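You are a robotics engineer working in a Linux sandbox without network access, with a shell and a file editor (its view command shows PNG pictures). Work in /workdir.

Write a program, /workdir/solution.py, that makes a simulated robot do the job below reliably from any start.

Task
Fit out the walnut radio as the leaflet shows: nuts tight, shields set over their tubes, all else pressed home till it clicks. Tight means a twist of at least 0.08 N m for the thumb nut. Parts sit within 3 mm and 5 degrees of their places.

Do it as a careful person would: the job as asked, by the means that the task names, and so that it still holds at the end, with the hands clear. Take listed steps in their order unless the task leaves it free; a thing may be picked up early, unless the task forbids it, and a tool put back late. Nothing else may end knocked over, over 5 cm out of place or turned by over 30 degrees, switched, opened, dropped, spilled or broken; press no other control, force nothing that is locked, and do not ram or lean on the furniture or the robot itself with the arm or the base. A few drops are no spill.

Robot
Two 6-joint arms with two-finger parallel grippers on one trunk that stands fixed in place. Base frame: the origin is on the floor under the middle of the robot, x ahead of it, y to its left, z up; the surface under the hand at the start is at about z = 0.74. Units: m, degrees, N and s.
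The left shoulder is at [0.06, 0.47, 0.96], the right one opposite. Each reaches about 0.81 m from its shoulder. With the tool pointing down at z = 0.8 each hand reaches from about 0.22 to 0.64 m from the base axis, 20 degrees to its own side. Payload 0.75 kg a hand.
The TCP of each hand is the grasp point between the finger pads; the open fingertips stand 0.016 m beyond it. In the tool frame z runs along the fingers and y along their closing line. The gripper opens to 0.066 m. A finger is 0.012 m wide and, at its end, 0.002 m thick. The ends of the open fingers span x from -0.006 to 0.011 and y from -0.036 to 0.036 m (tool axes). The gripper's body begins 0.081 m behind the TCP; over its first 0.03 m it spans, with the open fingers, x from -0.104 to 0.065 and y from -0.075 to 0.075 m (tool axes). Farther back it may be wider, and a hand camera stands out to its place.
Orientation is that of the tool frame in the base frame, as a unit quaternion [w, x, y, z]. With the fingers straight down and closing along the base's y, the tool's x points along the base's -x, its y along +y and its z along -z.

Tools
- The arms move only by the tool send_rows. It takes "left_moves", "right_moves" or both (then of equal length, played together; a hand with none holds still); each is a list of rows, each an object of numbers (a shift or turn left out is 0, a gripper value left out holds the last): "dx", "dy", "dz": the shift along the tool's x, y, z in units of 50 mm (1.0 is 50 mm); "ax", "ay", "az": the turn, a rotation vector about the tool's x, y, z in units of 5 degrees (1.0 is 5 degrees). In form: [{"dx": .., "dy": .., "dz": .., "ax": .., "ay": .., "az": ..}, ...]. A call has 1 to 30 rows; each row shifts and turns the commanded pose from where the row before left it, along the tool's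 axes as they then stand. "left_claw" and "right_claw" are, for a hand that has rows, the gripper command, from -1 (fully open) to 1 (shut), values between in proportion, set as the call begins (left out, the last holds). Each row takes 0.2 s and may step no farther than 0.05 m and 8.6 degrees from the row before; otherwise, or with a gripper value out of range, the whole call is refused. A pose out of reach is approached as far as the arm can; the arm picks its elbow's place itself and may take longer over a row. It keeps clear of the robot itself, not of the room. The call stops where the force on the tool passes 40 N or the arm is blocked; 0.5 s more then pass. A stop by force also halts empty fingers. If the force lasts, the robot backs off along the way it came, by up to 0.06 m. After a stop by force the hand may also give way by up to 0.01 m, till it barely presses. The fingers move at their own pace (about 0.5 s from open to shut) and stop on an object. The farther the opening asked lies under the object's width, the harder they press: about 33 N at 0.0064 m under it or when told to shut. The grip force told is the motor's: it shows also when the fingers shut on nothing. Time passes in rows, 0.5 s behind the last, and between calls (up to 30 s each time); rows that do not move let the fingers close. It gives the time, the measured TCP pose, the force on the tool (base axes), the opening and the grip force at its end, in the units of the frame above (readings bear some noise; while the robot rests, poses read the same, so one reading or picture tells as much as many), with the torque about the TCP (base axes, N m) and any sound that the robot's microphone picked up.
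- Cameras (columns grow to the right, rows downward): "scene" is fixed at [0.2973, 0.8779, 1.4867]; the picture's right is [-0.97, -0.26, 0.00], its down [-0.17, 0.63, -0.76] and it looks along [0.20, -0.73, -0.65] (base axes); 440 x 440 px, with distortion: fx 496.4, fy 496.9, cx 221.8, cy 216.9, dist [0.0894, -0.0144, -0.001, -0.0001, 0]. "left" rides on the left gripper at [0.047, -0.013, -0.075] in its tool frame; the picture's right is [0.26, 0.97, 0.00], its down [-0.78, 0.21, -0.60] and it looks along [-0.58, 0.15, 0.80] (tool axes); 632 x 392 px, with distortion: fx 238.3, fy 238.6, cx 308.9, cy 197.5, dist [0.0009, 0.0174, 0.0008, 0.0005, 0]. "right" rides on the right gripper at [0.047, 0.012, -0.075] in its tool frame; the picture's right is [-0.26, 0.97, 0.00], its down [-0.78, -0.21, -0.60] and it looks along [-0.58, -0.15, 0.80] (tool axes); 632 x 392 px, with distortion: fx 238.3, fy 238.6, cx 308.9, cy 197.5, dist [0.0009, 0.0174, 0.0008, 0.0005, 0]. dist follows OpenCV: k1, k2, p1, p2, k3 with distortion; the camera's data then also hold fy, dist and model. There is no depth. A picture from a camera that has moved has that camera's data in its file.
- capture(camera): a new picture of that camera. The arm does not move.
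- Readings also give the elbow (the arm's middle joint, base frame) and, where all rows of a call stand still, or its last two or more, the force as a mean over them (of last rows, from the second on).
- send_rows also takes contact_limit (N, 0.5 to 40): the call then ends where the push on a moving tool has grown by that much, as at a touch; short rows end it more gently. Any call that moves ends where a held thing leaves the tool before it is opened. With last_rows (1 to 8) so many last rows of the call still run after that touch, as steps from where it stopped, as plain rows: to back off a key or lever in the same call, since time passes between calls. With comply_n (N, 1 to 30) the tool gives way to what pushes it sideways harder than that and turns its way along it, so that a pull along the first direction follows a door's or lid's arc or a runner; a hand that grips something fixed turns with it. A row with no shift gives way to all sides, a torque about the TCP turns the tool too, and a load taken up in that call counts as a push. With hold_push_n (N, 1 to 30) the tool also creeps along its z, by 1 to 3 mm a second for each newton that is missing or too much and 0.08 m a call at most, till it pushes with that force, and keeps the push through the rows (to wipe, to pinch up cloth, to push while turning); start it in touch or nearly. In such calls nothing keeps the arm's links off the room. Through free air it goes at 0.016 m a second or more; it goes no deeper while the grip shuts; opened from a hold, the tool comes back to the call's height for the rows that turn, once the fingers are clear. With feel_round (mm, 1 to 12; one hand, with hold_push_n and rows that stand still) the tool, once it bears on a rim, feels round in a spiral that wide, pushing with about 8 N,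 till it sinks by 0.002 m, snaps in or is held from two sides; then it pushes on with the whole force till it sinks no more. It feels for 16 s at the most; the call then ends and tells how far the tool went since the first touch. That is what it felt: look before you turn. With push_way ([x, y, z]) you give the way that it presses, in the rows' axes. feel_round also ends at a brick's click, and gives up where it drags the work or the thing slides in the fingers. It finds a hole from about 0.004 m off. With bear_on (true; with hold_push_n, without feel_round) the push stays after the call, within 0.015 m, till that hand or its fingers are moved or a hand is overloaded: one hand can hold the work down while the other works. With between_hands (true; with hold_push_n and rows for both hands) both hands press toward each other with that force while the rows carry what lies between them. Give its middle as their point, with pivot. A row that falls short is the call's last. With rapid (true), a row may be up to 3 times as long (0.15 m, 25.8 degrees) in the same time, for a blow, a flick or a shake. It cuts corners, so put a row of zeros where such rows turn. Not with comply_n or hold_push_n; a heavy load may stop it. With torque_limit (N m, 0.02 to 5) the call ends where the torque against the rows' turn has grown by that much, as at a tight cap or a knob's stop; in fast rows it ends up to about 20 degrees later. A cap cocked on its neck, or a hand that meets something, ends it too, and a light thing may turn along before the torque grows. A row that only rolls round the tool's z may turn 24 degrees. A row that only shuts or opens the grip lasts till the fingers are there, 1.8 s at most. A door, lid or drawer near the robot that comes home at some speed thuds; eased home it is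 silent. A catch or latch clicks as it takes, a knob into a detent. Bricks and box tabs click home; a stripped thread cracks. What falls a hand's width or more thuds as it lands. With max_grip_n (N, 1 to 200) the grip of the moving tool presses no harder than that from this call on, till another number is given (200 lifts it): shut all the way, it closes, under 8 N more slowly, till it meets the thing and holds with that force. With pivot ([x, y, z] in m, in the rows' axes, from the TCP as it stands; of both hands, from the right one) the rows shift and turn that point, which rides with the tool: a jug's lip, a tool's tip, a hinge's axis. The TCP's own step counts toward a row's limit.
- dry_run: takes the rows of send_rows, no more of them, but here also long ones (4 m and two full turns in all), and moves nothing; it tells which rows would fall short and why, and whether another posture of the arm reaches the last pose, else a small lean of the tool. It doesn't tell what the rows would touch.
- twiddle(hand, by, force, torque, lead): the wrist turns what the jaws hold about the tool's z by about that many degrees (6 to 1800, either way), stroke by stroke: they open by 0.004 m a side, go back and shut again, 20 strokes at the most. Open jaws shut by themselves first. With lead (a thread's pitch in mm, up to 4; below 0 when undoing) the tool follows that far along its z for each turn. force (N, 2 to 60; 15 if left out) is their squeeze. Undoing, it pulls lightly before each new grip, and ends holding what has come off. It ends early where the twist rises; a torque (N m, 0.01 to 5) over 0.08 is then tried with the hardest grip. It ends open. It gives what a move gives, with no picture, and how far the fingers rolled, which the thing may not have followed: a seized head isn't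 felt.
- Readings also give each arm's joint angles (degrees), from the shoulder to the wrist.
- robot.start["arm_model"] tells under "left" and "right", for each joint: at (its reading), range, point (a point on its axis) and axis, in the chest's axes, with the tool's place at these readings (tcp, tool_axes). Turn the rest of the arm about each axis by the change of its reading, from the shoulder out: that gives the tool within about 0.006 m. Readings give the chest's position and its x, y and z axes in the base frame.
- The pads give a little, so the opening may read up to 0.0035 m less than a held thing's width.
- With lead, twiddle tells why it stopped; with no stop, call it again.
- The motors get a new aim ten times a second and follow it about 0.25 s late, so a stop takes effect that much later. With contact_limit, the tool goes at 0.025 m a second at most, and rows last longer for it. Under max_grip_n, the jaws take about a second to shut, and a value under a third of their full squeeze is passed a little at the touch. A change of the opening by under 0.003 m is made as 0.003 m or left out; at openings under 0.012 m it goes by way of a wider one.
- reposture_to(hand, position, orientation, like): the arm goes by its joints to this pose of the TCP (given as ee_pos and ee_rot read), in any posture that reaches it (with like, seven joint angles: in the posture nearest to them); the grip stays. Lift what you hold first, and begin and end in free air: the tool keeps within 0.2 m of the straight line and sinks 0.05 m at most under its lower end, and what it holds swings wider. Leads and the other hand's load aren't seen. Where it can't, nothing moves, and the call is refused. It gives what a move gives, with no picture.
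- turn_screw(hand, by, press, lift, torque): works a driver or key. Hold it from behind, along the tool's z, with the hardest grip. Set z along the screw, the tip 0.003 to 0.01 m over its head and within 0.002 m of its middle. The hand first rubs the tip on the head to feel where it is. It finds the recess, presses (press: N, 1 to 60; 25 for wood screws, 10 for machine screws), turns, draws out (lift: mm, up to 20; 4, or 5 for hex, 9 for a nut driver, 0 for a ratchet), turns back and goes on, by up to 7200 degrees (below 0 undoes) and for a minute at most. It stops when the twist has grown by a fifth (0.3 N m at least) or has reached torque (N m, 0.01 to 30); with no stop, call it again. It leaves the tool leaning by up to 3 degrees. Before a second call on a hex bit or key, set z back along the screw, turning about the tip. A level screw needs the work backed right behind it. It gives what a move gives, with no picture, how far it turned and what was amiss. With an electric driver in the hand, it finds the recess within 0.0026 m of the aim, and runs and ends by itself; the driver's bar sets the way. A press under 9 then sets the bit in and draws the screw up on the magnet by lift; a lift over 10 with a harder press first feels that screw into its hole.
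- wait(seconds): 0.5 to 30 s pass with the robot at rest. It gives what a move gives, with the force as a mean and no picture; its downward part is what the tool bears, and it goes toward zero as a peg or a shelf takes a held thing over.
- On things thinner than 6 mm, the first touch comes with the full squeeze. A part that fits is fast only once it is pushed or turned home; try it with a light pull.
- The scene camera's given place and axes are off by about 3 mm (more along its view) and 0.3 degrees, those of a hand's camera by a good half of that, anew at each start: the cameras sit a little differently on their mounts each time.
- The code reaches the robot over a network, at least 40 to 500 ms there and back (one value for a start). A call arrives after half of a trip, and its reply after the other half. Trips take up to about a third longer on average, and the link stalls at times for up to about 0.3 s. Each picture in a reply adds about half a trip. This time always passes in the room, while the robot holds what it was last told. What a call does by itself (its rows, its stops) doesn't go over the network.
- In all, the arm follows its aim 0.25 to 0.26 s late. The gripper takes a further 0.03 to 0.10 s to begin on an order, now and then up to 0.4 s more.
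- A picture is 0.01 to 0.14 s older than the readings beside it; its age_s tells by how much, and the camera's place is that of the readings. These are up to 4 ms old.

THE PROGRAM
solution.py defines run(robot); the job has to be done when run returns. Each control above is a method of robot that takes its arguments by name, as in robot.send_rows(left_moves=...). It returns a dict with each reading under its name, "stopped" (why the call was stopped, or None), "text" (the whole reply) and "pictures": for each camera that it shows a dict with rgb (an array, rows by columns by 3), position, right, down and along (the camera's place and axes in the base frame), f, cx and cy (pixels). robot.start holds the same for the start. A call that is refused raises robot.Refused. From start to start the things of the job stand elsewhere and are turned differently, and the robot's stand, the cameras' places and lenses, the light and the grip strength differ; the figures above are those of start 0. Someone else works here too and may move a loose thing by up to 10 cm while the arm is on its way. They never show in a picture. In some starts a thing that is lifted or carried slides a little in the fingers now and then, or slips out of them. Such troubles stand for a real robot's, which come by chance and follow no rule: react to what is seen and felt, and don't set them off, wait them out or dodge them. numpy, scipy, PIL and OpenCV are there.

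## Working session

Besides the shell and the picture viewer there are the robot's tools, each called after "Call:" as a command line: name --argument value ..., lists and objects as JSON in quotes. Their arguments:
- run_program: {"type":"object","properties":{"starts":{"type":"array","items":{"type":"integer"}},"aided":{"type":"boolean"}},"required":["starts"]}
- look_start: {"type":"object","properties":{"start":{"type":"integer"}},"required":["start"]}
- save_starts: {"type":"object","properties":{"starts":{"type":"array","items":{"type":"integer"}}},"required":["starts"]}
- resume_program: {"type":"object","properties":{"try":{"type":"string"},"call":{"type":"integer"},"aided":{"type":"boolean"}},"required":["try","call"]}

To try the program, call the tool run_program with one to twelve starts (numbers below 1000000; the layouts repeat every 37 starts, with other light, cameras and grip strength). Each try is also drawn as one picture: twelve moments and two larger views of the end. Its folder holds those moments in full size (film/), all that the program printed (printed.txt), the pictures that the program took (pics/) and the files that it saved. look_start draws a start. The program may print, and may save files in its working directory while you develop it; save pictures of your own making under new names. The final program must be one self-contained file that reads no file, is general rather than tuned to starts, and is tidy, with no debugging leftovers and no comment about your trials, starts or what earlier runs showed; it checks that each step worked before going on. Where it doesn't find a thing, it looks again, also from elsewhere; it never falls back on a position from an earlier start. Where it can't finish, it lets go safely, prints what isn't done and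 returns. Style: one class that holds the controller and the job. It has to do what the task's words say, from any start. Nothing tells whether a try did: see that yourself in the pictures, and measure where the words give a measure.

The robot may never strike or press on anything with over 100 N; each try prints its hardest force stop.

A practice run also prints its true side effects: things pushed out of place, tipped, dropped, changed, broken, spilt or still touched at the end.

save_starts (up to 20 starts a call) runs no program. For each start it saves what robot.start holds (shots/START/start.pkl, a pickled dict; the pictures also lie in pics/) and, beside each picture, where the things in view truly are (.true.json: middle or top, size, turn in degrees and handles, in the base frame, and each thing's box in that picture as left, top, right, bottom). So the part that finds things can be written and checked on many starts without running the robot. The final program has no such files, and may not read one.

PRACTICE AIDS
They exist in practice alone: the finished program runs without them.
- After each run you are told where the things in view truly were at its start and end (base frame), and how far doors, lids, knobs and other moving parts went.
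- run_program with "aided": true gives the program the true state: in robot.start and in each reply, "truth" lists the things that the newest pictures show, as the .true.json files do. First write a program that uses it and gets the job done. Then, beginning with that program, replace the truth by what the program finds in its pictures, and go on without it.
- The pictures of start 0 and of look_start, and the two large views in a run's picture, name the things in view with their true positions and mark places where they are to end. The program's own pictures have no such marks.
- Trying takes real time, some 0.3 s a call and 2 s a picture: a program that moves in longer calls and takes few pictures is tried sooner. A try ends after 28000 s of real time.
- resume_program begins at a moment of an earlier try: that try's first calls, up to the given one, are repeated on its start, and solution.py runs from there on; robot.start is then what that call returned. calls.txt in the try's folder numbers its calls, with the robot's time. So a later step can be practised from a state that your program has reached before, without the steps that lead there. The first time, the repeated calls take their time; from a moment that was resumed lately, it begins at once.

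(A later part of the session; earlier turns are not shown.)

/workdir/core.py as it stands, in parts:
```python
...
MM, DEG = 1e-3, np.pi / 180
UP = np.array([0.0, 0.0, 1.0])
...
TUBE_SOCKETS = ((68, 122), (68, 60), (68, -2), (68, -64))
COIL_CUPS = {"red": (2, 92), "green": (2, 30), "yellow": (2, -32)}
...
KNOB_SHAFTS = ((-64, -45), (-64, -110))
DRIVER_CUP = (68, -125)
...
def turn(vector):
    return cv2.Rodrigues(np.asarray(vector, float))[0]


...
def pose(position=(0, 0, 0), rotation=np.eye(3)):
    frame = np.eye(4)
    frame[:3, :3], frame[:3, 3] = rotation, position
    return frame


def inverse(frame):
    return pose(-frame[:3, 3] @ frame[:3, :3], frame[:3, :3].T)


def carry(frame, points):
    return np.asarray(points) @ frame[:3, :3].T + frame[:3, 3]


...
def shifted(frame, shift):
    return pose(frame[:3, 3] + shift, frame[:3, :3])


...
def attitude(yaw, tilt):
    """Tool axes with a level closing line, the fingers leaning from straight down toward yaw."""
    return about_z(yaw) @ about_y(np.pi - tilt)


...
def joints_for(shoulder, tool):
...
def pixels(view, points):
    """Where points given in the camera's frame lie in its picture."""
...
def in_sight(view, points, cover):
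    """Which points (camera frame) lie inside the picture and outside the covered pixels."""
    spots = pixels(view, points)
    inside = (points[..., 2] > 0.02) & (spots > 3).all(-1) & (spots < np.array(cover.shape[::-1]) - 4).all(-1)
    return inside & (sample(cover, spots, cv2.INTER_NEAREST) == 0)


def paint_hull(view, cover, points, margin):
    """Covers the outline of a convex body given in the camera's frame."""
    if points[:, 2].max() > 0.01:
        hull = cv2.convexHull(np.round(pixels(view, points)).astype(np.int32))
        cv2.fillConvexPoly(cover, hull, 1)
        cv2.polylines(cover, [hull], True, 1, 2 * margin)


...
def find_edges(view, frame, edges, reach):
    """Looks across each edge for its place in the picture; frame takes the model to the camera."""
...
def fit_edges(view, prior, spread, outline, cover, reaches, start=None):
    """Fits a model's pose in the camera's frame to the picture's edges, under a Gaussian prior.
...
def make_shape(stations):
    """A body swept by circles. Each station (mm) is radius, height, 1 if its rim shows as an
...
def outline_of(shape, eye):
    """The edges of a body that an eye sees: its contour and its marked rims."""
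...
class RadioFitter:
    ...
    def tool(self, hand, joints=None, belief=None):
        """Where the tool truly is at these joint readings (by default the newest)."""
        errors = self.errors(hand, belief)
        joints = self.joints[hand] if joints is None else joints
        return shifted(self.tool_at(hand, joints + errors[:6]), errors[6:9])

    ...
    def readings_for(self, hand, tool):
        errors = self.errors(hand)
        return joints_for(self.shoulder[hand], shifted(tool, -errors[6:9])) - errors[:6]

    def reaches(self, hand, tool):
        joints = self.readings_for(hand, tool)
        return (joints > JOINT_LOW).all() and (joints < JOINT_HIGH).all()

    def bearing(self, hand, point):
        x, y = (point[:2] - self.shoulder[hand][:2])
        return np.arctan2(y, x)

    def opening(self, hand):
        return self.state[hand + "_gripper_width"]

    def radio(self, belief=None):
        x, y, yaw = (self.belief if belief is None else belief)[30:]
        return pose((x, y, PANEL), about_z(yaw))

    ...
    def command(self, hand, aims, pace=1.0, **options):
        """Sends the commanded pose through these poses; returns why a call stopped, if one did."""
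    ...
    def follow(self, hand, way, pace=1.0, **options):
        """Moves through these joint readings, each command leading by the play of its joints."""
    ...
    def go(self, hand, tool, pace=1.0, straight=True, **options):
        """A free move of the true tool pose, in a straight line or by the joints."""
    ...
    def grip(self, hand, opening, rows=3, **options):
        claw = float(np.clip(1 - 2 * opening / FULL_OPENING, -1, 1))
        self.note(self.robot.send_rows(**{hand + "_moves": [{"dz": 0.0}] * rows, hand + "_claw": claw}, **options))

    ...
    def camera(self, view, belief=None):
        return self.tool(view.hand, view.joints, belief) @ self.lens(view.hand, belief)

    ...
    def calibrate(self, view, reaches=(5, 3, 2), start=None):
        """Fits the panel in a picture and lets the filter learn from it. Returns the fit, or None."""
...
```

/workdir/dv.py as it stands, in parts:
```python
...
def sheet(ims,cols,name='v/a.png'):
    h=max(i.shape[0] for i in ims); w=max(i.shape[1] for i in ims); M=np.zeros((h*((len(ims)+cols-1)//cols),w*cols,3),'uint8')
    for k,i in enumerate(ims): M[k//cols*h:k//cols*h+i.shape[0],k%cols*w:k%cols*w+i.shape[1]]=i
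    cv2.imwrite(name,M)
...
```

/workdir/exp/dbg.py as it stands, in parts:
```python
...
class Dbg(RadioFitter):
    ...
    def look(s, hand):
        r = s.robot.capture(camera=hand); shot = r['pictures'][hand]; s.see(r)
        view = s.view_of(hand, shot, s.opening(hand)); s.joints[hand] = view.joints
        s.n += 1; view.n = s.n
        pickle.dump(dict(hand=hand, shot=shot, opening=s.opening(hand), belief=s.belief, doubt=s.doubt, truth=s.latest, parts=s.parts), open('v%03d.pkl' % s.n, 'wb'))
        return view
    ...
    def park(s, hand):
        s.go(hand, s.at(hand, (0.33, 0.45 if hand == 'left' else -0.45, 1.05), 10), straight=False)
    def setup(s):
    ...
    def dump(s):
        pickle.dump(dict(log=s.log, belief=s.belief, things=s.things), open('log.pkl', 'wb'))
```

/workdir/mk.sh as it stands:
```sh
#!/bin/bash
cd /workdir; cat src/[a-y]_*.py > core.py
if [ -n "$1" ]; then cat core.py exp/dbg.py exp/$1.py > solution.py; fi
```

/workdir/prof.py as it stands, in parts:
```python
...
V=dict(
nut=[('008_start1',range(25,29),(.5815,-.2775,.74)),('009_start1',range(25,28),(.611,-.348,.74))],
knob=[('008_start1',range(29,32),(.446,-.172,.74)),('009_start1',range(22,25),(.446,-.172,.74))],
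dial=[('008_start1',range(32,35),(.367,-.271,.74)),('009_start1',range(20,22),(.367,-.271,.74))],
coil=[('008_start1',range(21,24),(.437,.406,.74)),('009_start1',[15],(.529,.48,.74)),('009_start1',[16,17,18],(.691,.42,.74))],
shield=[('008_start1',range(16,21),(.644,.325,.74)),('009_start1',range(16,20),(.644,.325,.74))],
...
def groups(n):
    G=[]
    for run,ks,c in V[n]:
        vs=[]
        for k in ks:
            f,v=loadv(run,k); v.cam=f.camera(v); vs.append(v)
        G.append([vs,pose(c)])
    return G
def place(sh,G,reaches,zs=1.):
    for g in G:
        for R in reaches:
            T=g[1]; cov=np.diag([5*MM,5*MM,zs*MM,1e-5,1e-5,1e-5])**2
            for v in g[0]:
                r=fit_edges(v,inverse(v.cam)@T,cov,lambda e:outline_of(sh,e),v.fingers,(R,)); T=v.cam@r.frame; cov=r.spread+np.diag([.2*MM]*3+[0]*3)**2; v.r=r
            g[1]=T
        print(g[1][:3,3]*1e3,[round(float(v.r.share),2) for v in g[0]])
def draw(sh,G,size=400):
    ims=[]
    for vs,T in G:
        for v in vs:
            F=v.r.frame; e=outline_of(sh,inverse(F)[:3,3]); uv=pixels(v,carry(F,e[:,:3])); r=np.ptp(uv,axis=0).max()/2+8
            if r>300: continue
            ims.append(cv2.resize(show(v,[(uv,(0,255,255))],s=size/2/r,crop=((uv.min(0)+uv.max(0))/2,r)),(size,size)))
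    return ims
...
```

View /workdir/v/a.png

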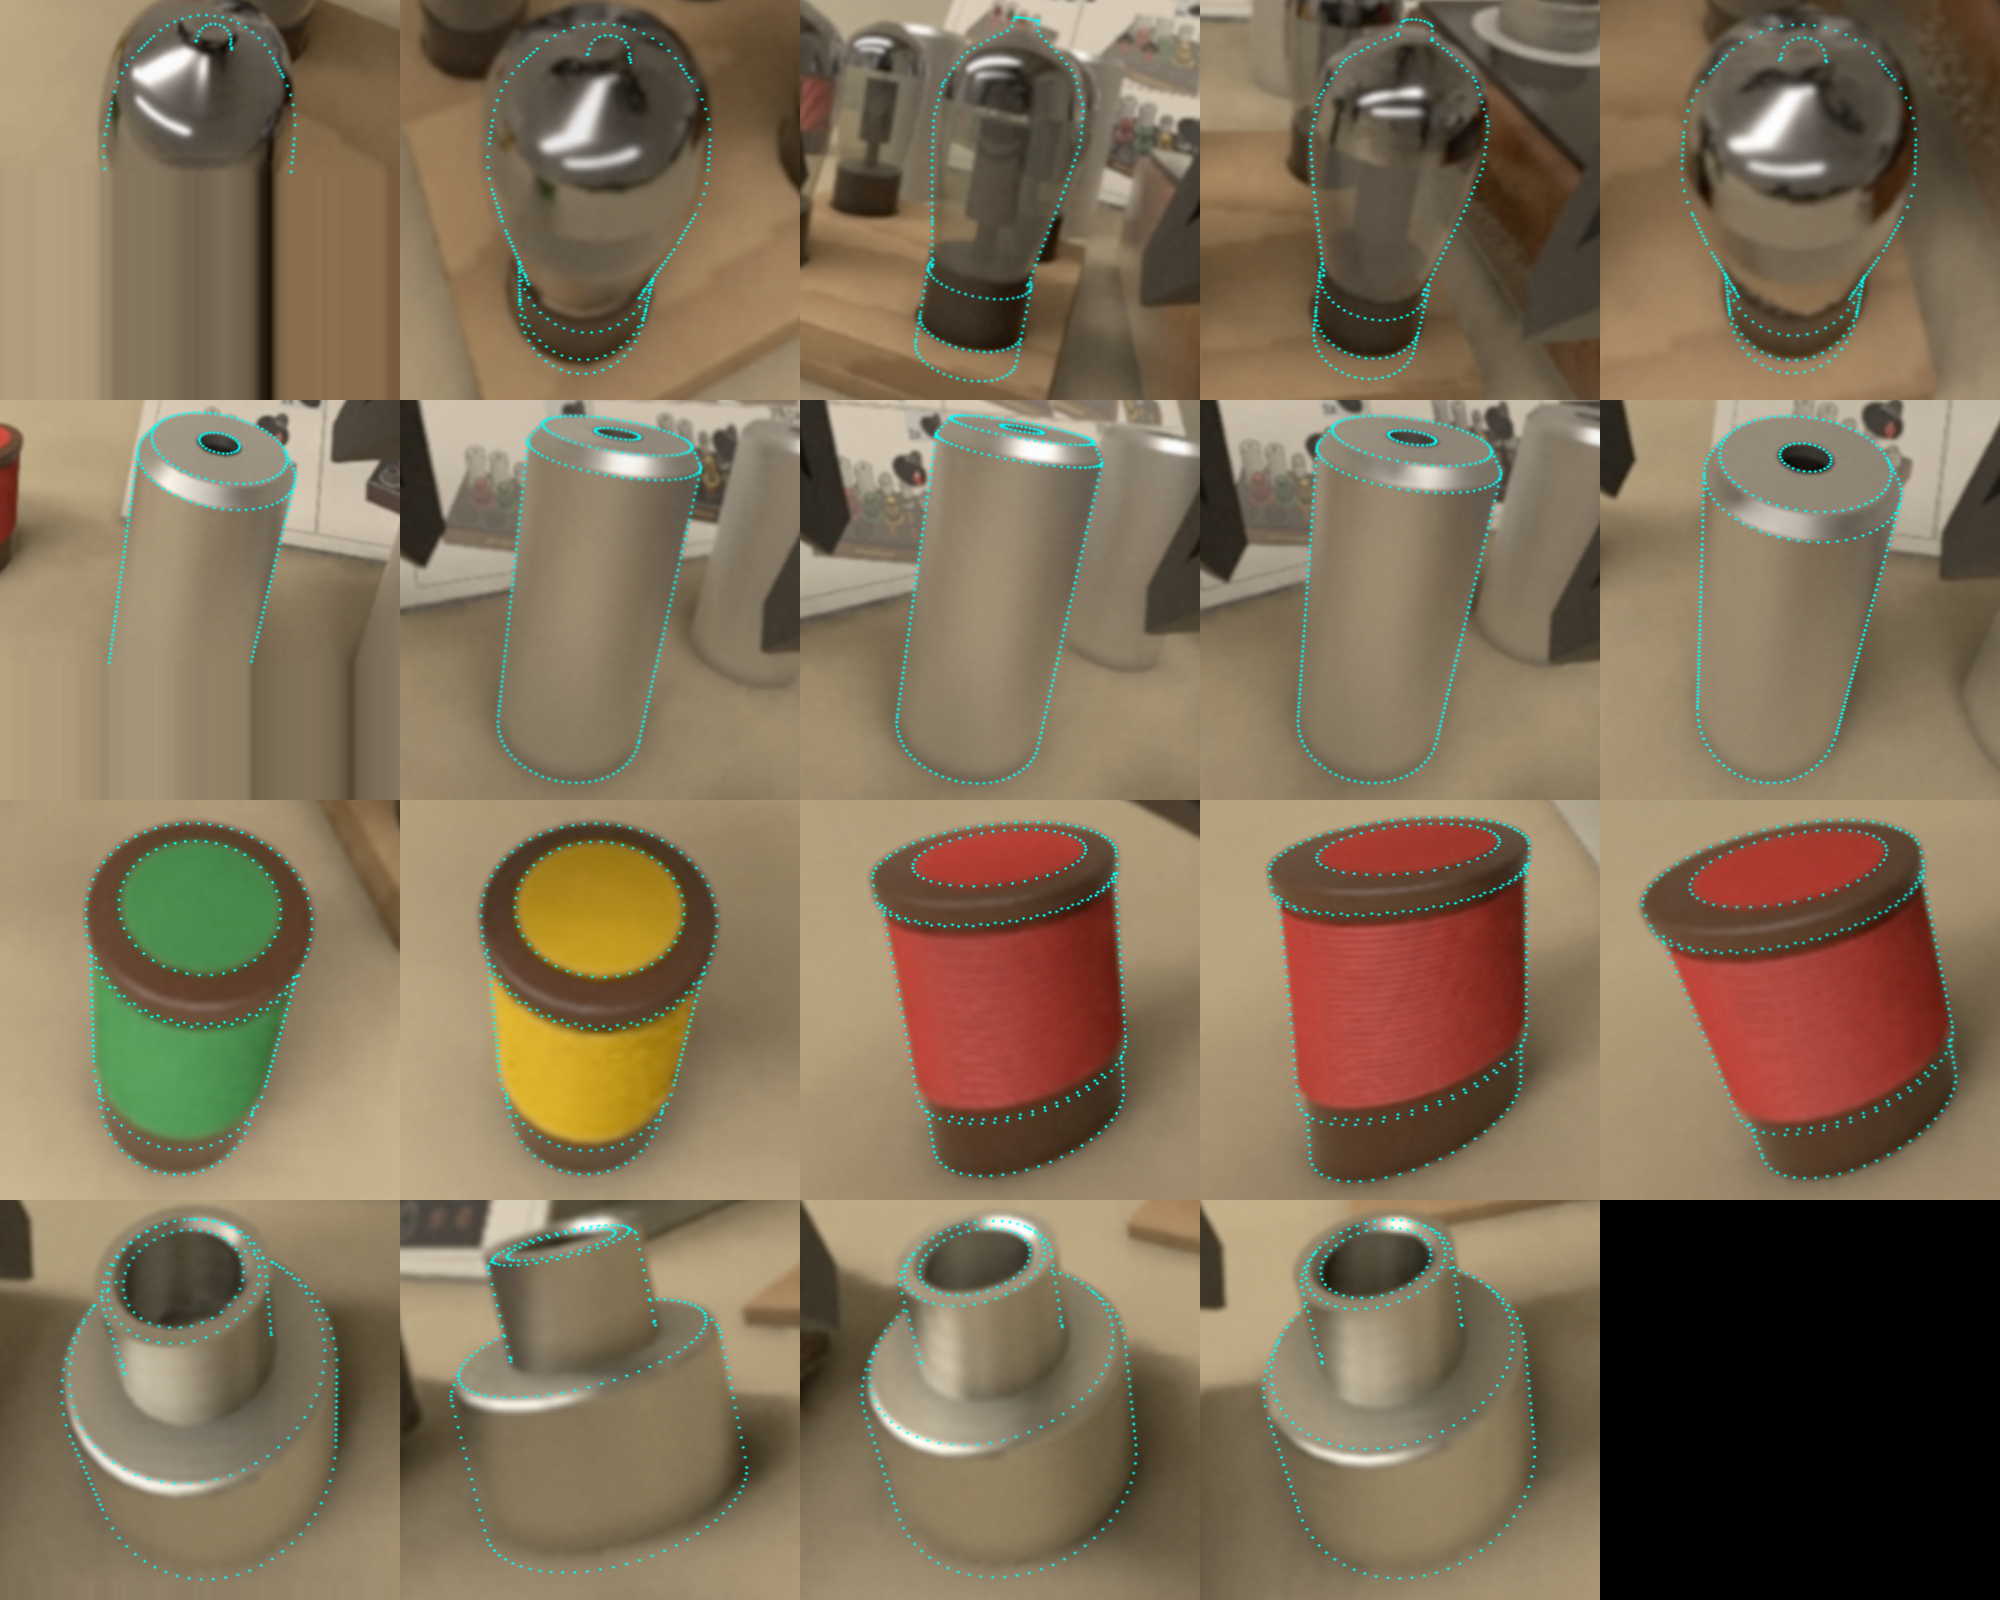

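```bash
cd /workdir; cat > prof2.py <<'E'
from prof import *
def score(sh,G):
    t=0;c=0
    for vs,T in G:
        for v in vs:
            F=v.r.frame; e=outline_of(sh,inverse(F)[:3,3]); e=e[in_sight(v,carry(F,e[:,:3]),v.fingers)]
            if len(e)<5: continue
            fo,ac,tr=find_edges(v,F,e,2); m=((pixels(v,carry(F,e[:,:3]))-fo)*ac).sum(1)
            t+=(np.sqrt(tr)/(1+(m/.8)**2)).sum(); c+=len(e)
    return t/c
def refine(n,build,p,G,steps=(.8,.5,.5,.3,.3,.15,.15),zs=.7):
    p=np.array(p,float)
    place(make_shape(build(p)),G,(12,8,5,3),zs)
    for st in steps:
        best=score(make_shape(build(p)),G)
        for i in range(len(p)):
            for sg in(1,-1):
                for _ in range(3):
                    q=p.copy(); q[i]+=sg*st; s=score(make_shape(build(q)),G)
                    if s>best+1e-4: best,p=s,q
                    else: break
        import io,contextlib
        with contextlib.redirect_stdout(io.StringIO()): place(make_shape(build(p)),G,(3,2),zs)
    place(make_shape(build(p)),G,(2,),zs)
    print(n,round(best,3),[[round(float(a),1) for a in s] for s in build(p)]); return make_shape(build(p))
B=dict(
nut=(lambda p:[[p[0],0,1],[p[0],p[1],1],[p[2],p[1],1]],[9.4,14,2.7]),
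knob=(lambda p:[[p[0],0,1],[p[1],p[2],0],[p[3],p[4],0],[p[5],24,0]],[13,13,20,11.5,22.8,8]),
dial=(lambda p:[[p[0],0,1],[p[0],p[1],0],[p[2],p[3],0],[p[2],p[4],0],[p[5],p[6],0],[9,24,0]],[27,1.5,14.5,8,20,12.5,23]),
coil=(lambda p:[[p[0],0,1],[p[0],p[1],0],[p[2],p[1],1],[p[2],p[3],1],[p[0],p[3],0],[p[0],p[4],0],[p[5],p[4],1],[p[5],p[6],0],[p[5]-1,62,0],[p[7],62,1]],[16,15,16.7,55,57.5,17.5,61,12.2]),
shield=(lambda p:[[p[0],0,1],[p[0],p[1],1],[p[2],100,1],[p[3],100,1]],[23.8,95,20.5,6.2]),
tube=(lambda p:[[14,0,0],[p[0],p[1],1],[p[0],p[2],1],[p[3],p[2],0],[p[4],35,0],[p[5],48,0],[p[6],60,0],[p[7],70,0],[p[8],78,0],[p[9],84,0],[4,p[10],0],[p[11],90,0]],[14,8,25,13,14.5,17.3,19,18.3,15.5,10,88,3]),
driver=(lambda p:[[p[0],0,1],[p[0],p[1],0],[p[2],p[3],0],[p[4],p[3],0],[p[4],p[5],0],[p[4]-.7,p[6],0],[p[7],p[6],1]],[23.8,24,22,26,13.5,45,46,9.5]),
)
if __name__=='__main__':
    ims=[]
    V['coil']=[(r,k,np.add(c,(.006,0,0))) for r,k,c in V['coil']]; V['tube']=[(r,k,np.add(c,(.004,0,0))) for r,k,c in V['tube']]
    for n in sys.argv[2:]:
        G=groups(n); sh=refine(n,*B[n],G); ims+=draw(sh,G,330)[-6:]
    sheet(ims,6,sys.argv[1])
E
(python prof2.py v/a.png tube shield driver > o1.txt &  python prof2.py v/b.png coil nut knob dial > o2.txt; wait); cat o1.txt o2.txt
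```

```text
[479.4259 317.4575 749.3245] [0.44, 0.44, 0.46, 0.48]
[471.792  248.2828 749.2512] [0.32, 0.33, 0.22]
[478.7327 317.7545 749.2343] [0.61, 0.59, 0.55, 0.55]
[472.4923 247.9562 749.0528] [0.44, 0.44, 0.71]
tube 0.492 [[14.0, 0.0, 0.0], [15.0, 7.7, 1.0], [15.0, 28.9, 1.0], [13.3, 28.9, 0.0], [14.5, 35.0, 0.0], [17.6, 48.0, 0.0], [17.1, 60.0, 0.0], [18.0, 70.0, 0.0], [16.3, 78.0, 0.0], [9.3, 84.0, 0.0], [4.0, 88.0, 0.0], [2.2, 90.0, 0.0]]
[647.0049 325.0889 741.4232] [0.52, 0.6, 0.44, 0.48, 0.65]
[647.2127 325.1614 741.3824] [0.72, 0.67, 0.62, 0.59]
[647.0695 325.0891 740.9651] [0.71, 0.79, 0.81, 0.72, 0.82]
[647.2649 325.1135 741.1186] [0.83, 0.78, 0.8, 0.75]
shield 0.597 [[23.8, 0.0, 1.0], [23.8, 95.8, 1.0], [20.9, 100.0, 1.0], [6.8, 100.0, 1.0]]
[ 600.3268 -179.063   738.1426] [0.56, 0.39, 0.46, 0.38]
[ 600.6135 -178.9954  737.5735] [0.62, 0.56, 0.68, 0.7]
driver 0.511 [[23.8, 0.0, 1.0], [23.8, 26.3, 0.0], [22.4, 25.3, 0.0], [13.8, 25.3, 0.0], [13.8, 45.6, 0.0], [13.2, 46.1, 0.0], [9.3, 46.1, 1.0]]
[442.5933 406.1176 739.6513] [0.84, 0.91, 0.83]
[534.8167 480.6301 739.7341] [0.82]
[696.8885 419.8117 740.4341] [0.69, 0.67, 0.65]
[442.4305 406.1978 739.9294] [0.96, 0.93, 0.91]
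[534.4624 480.5383 740.2433] [0.94]
[696.2294 419.7527 740.8046] [0.89, 0.87, 0.88]
coil 0.814 [[15.7, 0.0, 1.0], [15.7, 17.9, 0.0], [16.7, 17.9, 1.0], [16.7, 54.5, 1.0], [15.7, 54.5, 0.0], [15.7, 57.3, 0.0], [17.5, 57.3, 1.0], [17.5, 60.9, 0.0], [16.5, 62.0, 0.0], [12.2, 62.0, 1.0]]
[ 580.5384 -277.6357  738.371 ] [0.96, 0.87, 0.84, 0.96]
[ 609.8942 -347.9753  738.8896] [0.94, 0.88, 0.89]
[ 580.5932 -277.5984  738.4044] [0.97, 0.87, 0.81, 0.81]
[ 609.8257 -348.0141  738.9567] [0.96, 0.82, 0.89]
nut 0.727 [[9.4, 0.0, 1.0], [9.4, 14.0, 1.0], [2.6, 14.0, 1.0]]
[ 445.6247 -171.6516  741.1979] [0.89, 0.46, 0.54]
[ 446.1061 -171.3148  740.2185] [0.76, 0.79, 0.66]
[ 446.0671 -171.4551  739.7988] [0.85, 0.27, 0.79]
[ 446.3528 -171.2169  739.9975] [0.87, 0.74, 0.77]
knob 0.593 [[13.2, 0.0, 1.0], [13.0, 21.2, 0.0], [11.2, 22.8, 0.0], [8.8, 24.0, 0.0]]
[ 366.228  -270.4744  742.0916] [0.57, 0.43, 0.45]
[ 366.2754 -269.6359  740.5119] [0.52, 0.7]
[ 366.1539 -270.4897  741.4473] [0.85, 0.45, 0.71]
[ 366.7039 -269.8721  741.496 ] [0.83, 0.59]
dial 0.616 [[27.0, 0.0, 1.0], [27.0, 0.2, 0.0], [14.5, 11.4, 0.0], [14.5, 21.1, 0.0], [12.4, 24.1, 0.0], [9.0, 24.0, 0.0]]
```

View /workdir/v/a.png

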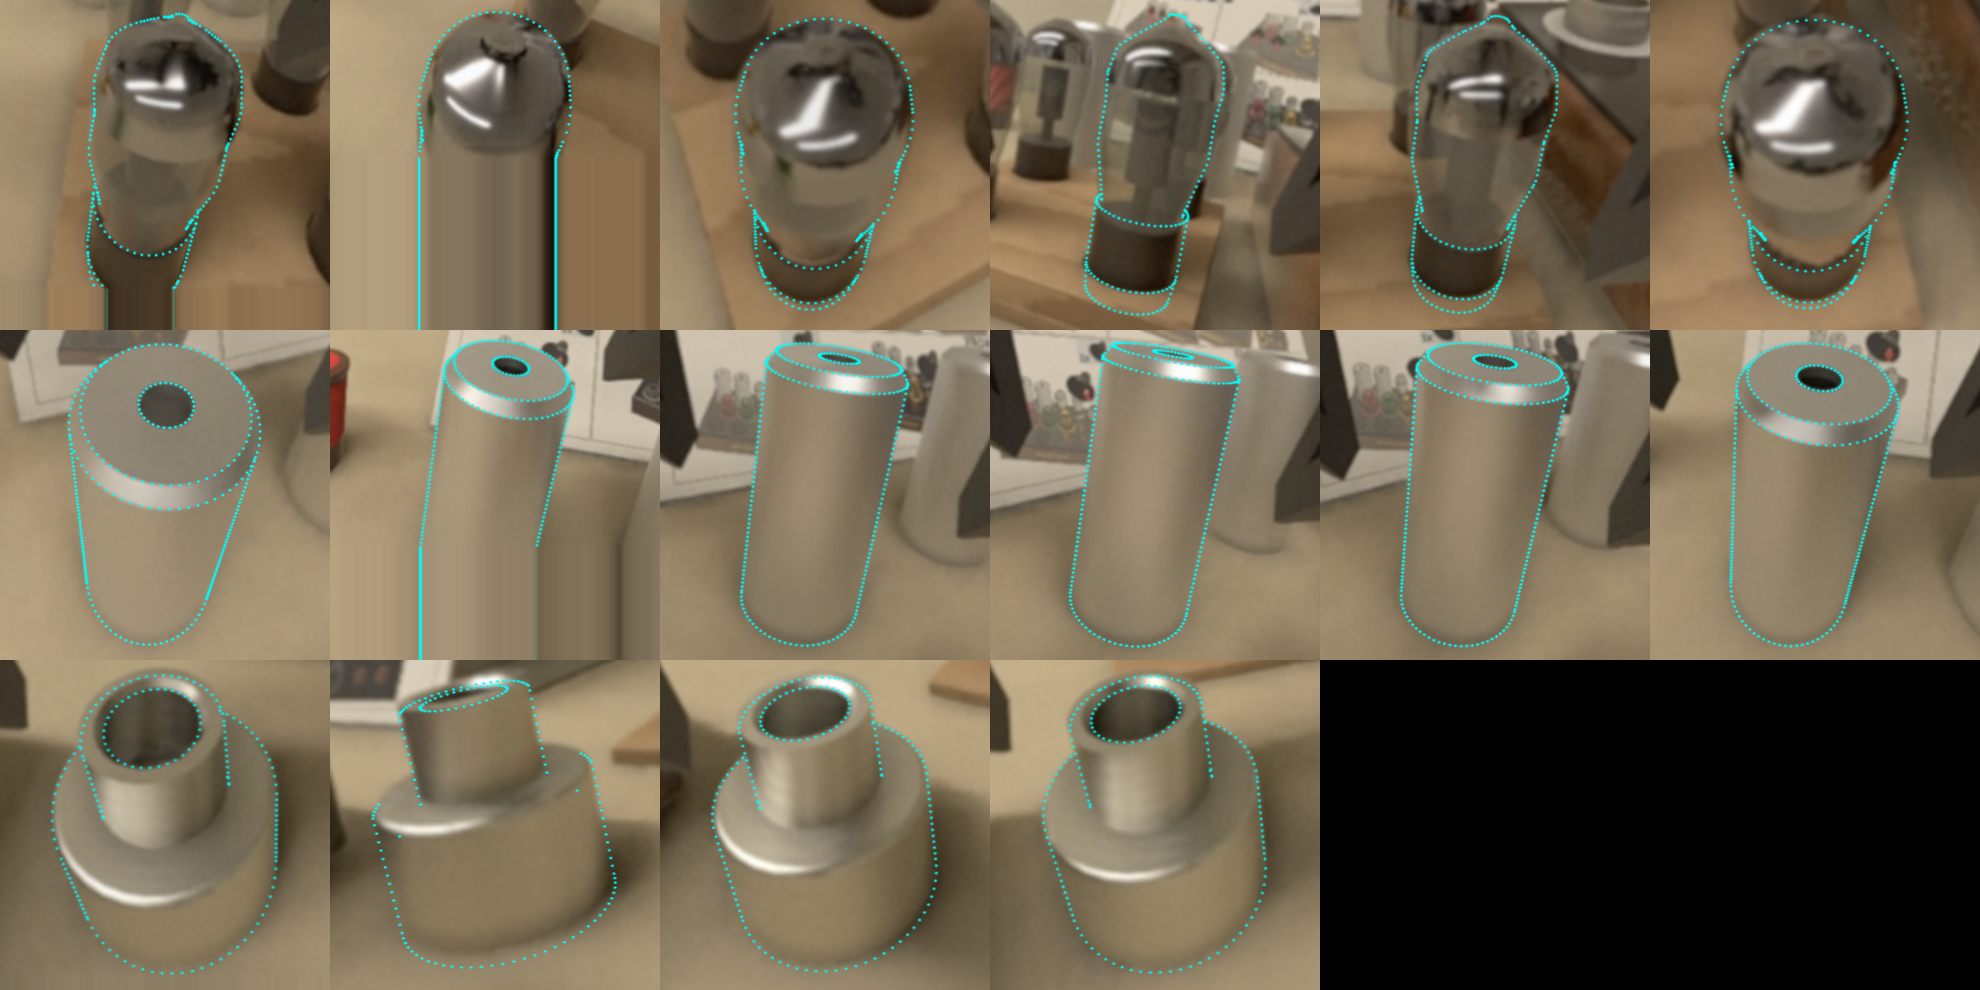

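View /workdir/v/b.png

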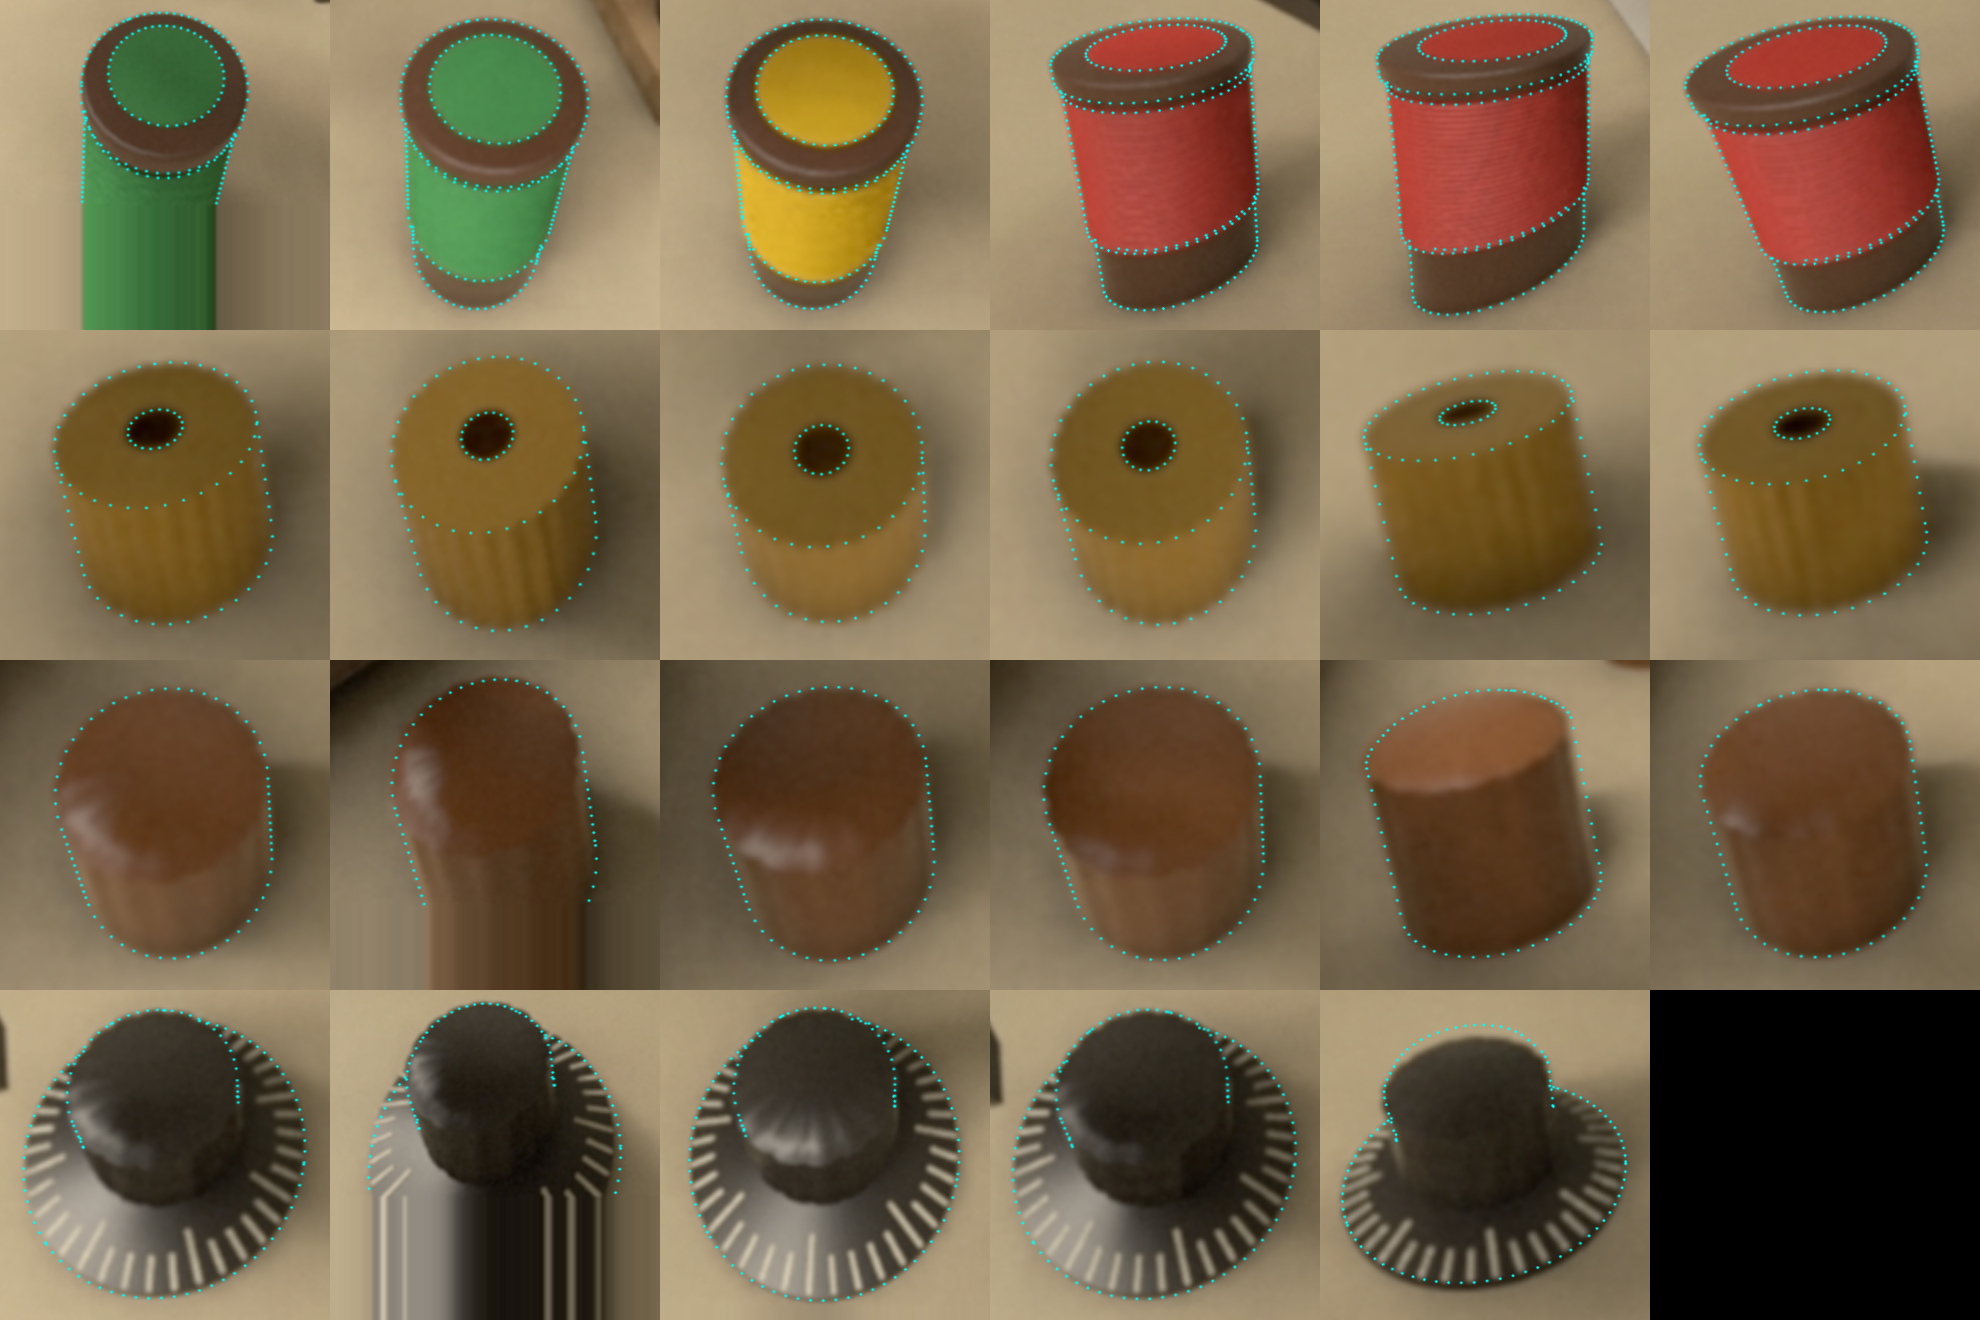

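```bash
cd /workdir; cat >> exp/dbg.py <<'E'

SH = dict(
 nut=[[9.4,0,1],[9.4,14,1],[2.6,14,1]],
 knob=[[13,0,1],[13,21.2,0],[11.2,22.8,0],[8.8,24,0]],
 dial=[[27,0,1],[27,1.5,0],[14.5,9,0],[14.5,21,0],[12.4,23,0],[9,24,0]],
 coil=[[15.7,0,1],[15.7,17.9,0],[16.7,17.9,1],[16.7,54.5,1],[15.7,54.5,0],[15.7,57.3,0],[17.5,57.3,1],[17.5,60.9,0],[16.5,62,0],[12.2,62,1]],
 shield=[[23.8,0,1],[23.8,95.8,1],[20.9,100,1],[6.8,100,1]],
 tube=[[14.5,0,1],[14.5,30,1],[13,30,0],[14.5,38,0],[17.3,50,0],[18.8,62,0],[18.2,72,0],[15.5,80,0],[9.3,85,0],[3,90,0]],
 driver=[[23.8,0,1],[23.8,25,0],[22.4,26,0],[13.8,26,0],[13.8,45.4,0],[13.2,46,0],[9.3,46,1]])
SHAPES = {k: make_shape(v) for k, v in SH.items()}
GRIP = dict(nut=9.5, knob=14, dial=18, coil=42, shield=78, tube=60, driver=37)
RIM = dict(nut=20, knob=14, dial=14, coil=11, shield=90, tube=15.3, driver=9.1)
PAD = np.array([2.5, 0, 10]) * MM
class Ex(Dbg):
    def ft(s, h): return 'F%s w%.1f g%.0f' % (np.round(s.state[h + '_ft_force']).astype(int), s.opening(h) * 1e3, s.state[h + '_finger_force'])
    def note(s, r):
        super().note(r)
        extra = [l for l in r['text'].split('\n') if not l.startswith(('t:', 'left_', 'right_', 'chest'))]
        if extra: print('   >>', ' | '.join(extra)[:400], {k: v for k, v in r.items() if not k.startswith(('left_', 'right_', 'chest', 'text', 'pictures', 'truth', 't')) and v})
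    def fit_part(s, v, kind, T, sp, reaches):
        r = fit_edges(v, inverse(s.camera(v)) @ T, np.diag(sp) ** 2, lambda e: outline_of(SHAPES[kind], e), v.fingers, reaches)
        return s.camera(v) @ r.frame, r
    def cover(s, view, but=None):
        c = view.fingers.copy()
        for kind, T in s.parts + ([(s.kind, s.tool(view.hand, view.joints) @ s.held)] if getattr(s, 'held', None) is not None else []):
            paint_hull(view, c, carry(inverse(s.camera(view)) @ T, SHAPES[kind].rims[::3, :3]), 3)
        return c
    def high(s, h, z=.97):
        T = s.tool(h)
        if T[2, 3] < z - .01: s.go(h, shifted(T, (0, 0, z - T[2, 3])))
    def pick(s, h, kind, p, tilt, dyaw=0, force=None, clear=.97):
        p = np.array(p); R = attitude(s.bearing(h, p) + dyaw * DEG, tilt * DEG); s.kind = kind; s.held = None
        g = lambda p: pose(p + (0, 0, GRIP[kind] * MM) - R @ PAD, R)
        w = min(.066, 2 * {'dial': .0145, 'driver': .0138}.get(kind, SHAPES[kind].radius) + .016)
        s.grip(h, .066, 1); s.go(h, shifted(g(p), (0, 0, clear - g(p)[2, 3])), straight=False)
        s.go(h, shifted(g(p), (0, 0, SHAPES[kind].height - GRIP[kind] * MM + .025)))
        T, r = s.fit_part(s.look(h), kind, pose(p), [5 * MM, 5 * MM, .7 * MM, 1e-4, 1e-4, 1e-4], (14, 10, 6, 4, 2)); print(kind, 'seen', (T[:3, 3] - p) * 1e3, round(r.share, 2), s.n); p = T[:3, 3]
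        s.grip(h, w, 1)
        s.go(h, shifted(g(p), (0, 0, .008)), .5); s.go(h, g(p), .3); print('  at grip', (s.tool(h) - g(p))[:3, 3] * 1e3)
        s.grip(h, 0, 4, **({'max_grip_n': force} if force else {})); print('  ', s.ft(h))
        v = s.look(h); tl = s.tool(h)
        held = inverse(tl) @ T; y = carry(held, (0, 0, GRIP[kind] * MM))[1]; T = shifted(T, -y * tl[:3, 1])
        T, r = s.fit_part(v, kind, T, [2 * MM, 2 * MM, .7 * MM, 1.5 * DEG, 1.5 * DEG, 1e-4], (8, 5, 3, 2)); s.held = inverse(tl) @ T
        print('  closed', s.n, round(r.share, 2), s.hd())
        s.go(h, shifted(tl, (0, 0, .04)), .4); s.inhand(h, s.look(h)); s.high(h, clear)
    def hd(s): return 'grip %s base %s axis %s' % (carry(s.held, (0, 0, GRIP[s.kind] * MM)) * 1e3, s.held[:3, 3] * 1e3, np.degrees([np.arctan2(s.held[0, 2], -s.held[2, 2]), s.held[1, 2]]))
    def inhand(s, h, v):
        T, r = s.fit_part(v, s.kind, s.tool(h) @ s.held, [1 * MM, 1 * MM, .7 * MM, 1.5 * DEG, 1.5 * DEG, 1e-4], (5, 3, 2)); s.held = inverse(s.tool(h)) @ T
        print('  inhand', s.n, round(r.share, 2), r.count, s.hd(), np.sqrt(np.diag(r.spread))[:5] * [1e3, 1e3, 1e3, 57, 57])
    def goal(s, R, at, z):
        a = R @ s.held[:3, 2]; R = turn(np.cross(a, UP)) @ R
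        return pose(carry(s.radio(), np.array([*at, z]) * MM) - R @ s.held[:3, 3], R)
    def off(s, h, at):
        P = inverse(s.radio()) @ s.tool(h) @ s.held
        return np.r_[P[:3, 3] * 1e3 - (*at, 0), np.degrees(P[:2, 2])]
    def hover(s, h, at, tilt, dyaw=0):
        p = carry(s.radio(), np.array([*at, 0]) * MM); R = s.R = attitude(s.bearing(h, p) + dyaw * DEG, tilt * DEG); rim = RIM[s.kind]
        G = s.goal(R, at, rim + 25); print('  reach', s.reaches(h, s.goal(R, at, 0)), s.readings_for(h, s.goal(R, at, 0)) / DEG)
        s.go(h, shifted(G, (0, 0, max(0, s.tool(h)[2, 3] - G[2, 3]))), straight=False)
        for z in (25, 14, 8, 5, 3, 3, 3):
            s.go(h, s.goal(R, at, rim + z), .5); v = s.look(h); r = s.calibrate(v)
            if z in (25, 8): s.inhand(h, v)
            print('  z', z, s.off(h, at), 'radio', r.good, round(r.share, 2), r.count, s.ft(h))
    def press(s, h, at):
        rim = RIM[s.kind]; n0 = len(s.sounds)
        for z in list(np.linspace(rim, 0, 5)):
            s.follow(h, [s.readings_for(h, s.goal(s.R, at, z))]); print('  d', round(z), s.off(h, at), s.ft(h))
        if s.kind == 'shield': return
        for k in range(9):
            st = s.command(h, [shifted(s.aim[h], (0, 0, -.008))]); print('  p', k, s.off(h, at), s.ft(h), (joints_for(s.shoulder[h], s.aim[h]) - s.joints[h]) / DEG)
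            if st or 'click' in s.state['text']: break
        s.inhand(h, s.look(h))
    def release(s, h):
        s.follow(h, [s.joints[h] + 0.0]); s.grip(h, s.opening(h) + .012); T = s.tool(h) @ s.held; s.held = None
        s.go(h, shifted(s.tool(h), (0, 0, SHAPES[s.kind].height - GRIP[s.kind] * MM + .03)), .5); s.grip(h, .066)
        v = s.look(h); T, r = s.fit_part(v, s.kind, T, [2 * MM, 2 * MM, 3 * MM, 2 * DEG, 2 * DEG, 1e-4], (8, 5, 3, 2)); s.parts = s.parts + [(s.kind, T)]
        P = inverse(s.radio()) @ T; print('  after', s.n, round(r.share, 2), P[:3, 3] * 1e3, np.degrees(P[:2, 2])); s.high(h)
E
cat > exp/e3.py <<'E'
def run(robot):
    s = Ex(robot); s.setup(); h = 'left'
    s.pick(h, 'tube', (.479, .3176, .746), 25); s.hover(h, TUBE_SOCKETS[1], 25); s.press(h, TUBE_SOCKETS[1]); s.release(h)
    s.pick(h, 'shield', (.647, .325, .74), 25, clear=1.01); s.hover(h, TUBE_SOCKETS[1], 25); s.press(h, TUBE_SOCKETS[1]); s.release(h)
    s.pick(h, 'coil', (.4424, .406, .74), 20); s.hover(h, COIL_CUPS['green'], 20); s.press(h, COIL_CUPS['green']); s.release(h)
    s.park(h); h = 'right'
    s.pick(h, 'knob', (.446, -.1715, .74), 20); s.hover(h, KNOB_SHAFTS[1], 20); s.press(h, KNOB_SHAFTS[1]); s.release(h)
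    s.pick(h, 'driver', (.6006, -.179, .74), 30); s.hover(h, DRIVER_CUP, 30); s.press(h, DRIVER_CUP); s.release(h)
    s.dump()
E
./mk.sh e3
```

```text
(no output)
```

Call:
run_program --starts '[1]' --aided true

```text
start 1: the program ran to its end; ended at 352 s after 252 calls; force stops 2, the hardest at 51 N; side effects: none; picture: runs/010_start1/film.png
truly, at the start (base frame, m): walnut radio middle [0.492, 0.038, 0.78], turned -90.0 degrees; tube shield middle [0.645, 0.237, 0.79], turned -79.0 degrees; tube shield middle [0.647, 0.329, 0.79], turned -114.0 degrees; thumb nut middle [0.584, -0.274, 0.747], turned -112.0 degrees; thumb nut middle [0.614, -0.345, 0.747], turned -61.0 degrees; radio tube middle [0.478, 0.321, 0.791], turned -95.0 degrees; radio tube middle [0.548, 0.316, 0.791], turned -95.0 degrees; radio tube middle [0.473, 0.251, 0.791], turned -95.0 degrees; radio tube middle [0.543, 0.246, 0.791], turned -95.0 degrees; red coil middle [0.694, 0.424, 0.771], turned -78.0 degrees; green coil middle [0.44, 0.41, 0.771], turned -85.0 degrees; yellow coil middle [0.532, 0.484, 0.771], turned -119.0 degrees; tuning dial middle [0.334, -0.133, 0.752], turned -100.0 degrees; tuning dial middle [0.37, -0.268, 0.752], turned -56.0 degrees; small knob middle [0.449, -0.169, 0.752], turned -73.0 degrees; small knob middle [0.524, -0.205, 0.752], turned -118.0 degrees
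truly, at the end (base frame, m): walnut radio middle [0.492, 0.038, 0.78], turned -90.0 degrees; tube shield middle [0.645, 0.237, 0.79], turned -79.0 degrees; tube shield middle [0.557, 0.099, 0.85], turned -137.0 degrees; thumb nut middle [0.584, -0.274, 0.747], turned -112.0 degrees; radio tube middle [0.558, 0.099, 0.846], turned -112.0 degrees; radio tube middle [0.547, 0.316, 0.791], turned -94.0 degrees; radio tube middle [0.472, 0.251, 0.791], turned -94.0 degrees; radio tube middle [0.542, 0.246, 0.791], turned -94.0 degrees; red coil middle [0.694, 0.424, 0.771], turned -78.0 degrees; green coil middle [0.47, 0.104, 0.823], turned -144.0 degrees; yellow coil middle [0.532, 0.484, 0.771], turned -119.0 degrees; tuning dial middle [0.334, -0.133, 0.752], turned -100.0 degrees; tuning dial middle [0.37, -0.268, 0.752], turned -56.0 degrees; small knob middle [0.469, -0.163, 0.752], turned -72.0 degrees; small knob middle [0.524, -0.205, 0.752], turned -118.0 degrees; horn driver middle [0.559, -0.086, 0.824], turned -70.0 degrees
 3.49 -0.97 -1.33 -0.97] F[-14 -11  21] w26.2 g31 [ 0.25  2.05  0.48 -0.1  -0.9  -0.32]
   >> right joints allow a turn about the tool's z of: [170.0, -180.0] | stops so far: 1, the hardest at 40 N {"right joints allow a turn about the tool's z of": [170.0, -180.0], 'stops so far': '1, the hardest at 40 N'}
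  p 3 [ 7.58  4.4  -1.13 -1.65 -1.16] F[-21 -17  28] w26.4 g31 [ 0.26  2.71  0.71 -0.12 -1.43 -0.16]
   >> right joints allow a turn about the tool's z of: [170.0, -180.0] | stops so far: 2, the hardest at 51 N | stopped in row 1 (right hand): the force on the tool passed its limit at 51 N (the readings are from after the stop); the commanded pose is now the measured one {'stopped': 'stopped in row 1 (right hand): the force on the tool passed its limit at 51 N (the readings are from after the stop); the commanded pose is now the measured one', "right joints allow a turn about the tool's z of": [170.0, -180.0], 'stops so far': '2, the hardest at 51 N', 'stopped in row 1 (right hand)': 'the force on the tool passed its limit at 51 N (the readings are from after the stop); the commanded pose is now the measured one'}
  p 4 [ 7.88  4.58 -0.09 -1.89 -1.23] F[-7 -5  5] w26.4 g31 [ 0. -0.  0.  0. -0. -0.]
  inhand 69 0.33 38 grip [ 0.18 -1.03 14.06] base [19.56 -2.7  45.54] axis [-31.61   2.59] [0.42 0.14 0.17 0.34 0.64]
   >> right joints allow a turn about the tool's z of: [170.0, -180.0] | stops so far: 2, the hardest at 51 N {"right joints allow a turn about the tool's z of": [170.0, -180.0], 'stops so far': '2, the hardest at 51 N'}
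   >> right joints allow a turn about the tool's z of: [170.0, -180.0] | stops so far: 2, the hardest at 51 N {"right joints allow a turn about the tool's z of": [170.0, -180.0], 'stops so far': '2, the hardest at 51 N'}
   >> right joints allow a turn about the tool's z of: [170.0, -180.0] | stops so far: 2, the hardest at 51 N {"right joints allow a turn about the tool's z of": [170.0, -180.0], 'stops so far': '2, the hardest at 51 N'}
   >> right joints allow a turn about the tool's z of: [170.0, -180.0] | stops so far: 2, the hardest at 51 N {"right joints allow a turn about the tool's z of": [170.0, -180.0], 'stops so far': '2, the hardest at 51 N'}
  after 70 0.44 [  72.23 -125.24    0.62] [-2.36  2.19]
   >> right joints allow a turn about the tool's z of: [170.0, -180.0] | stops so far: 2, the hardest at 51 N {"right joints allow a turn about the tool's z of": [170.0, -180.0], 'stops so far': '2, the hardest at 51 N'}
```

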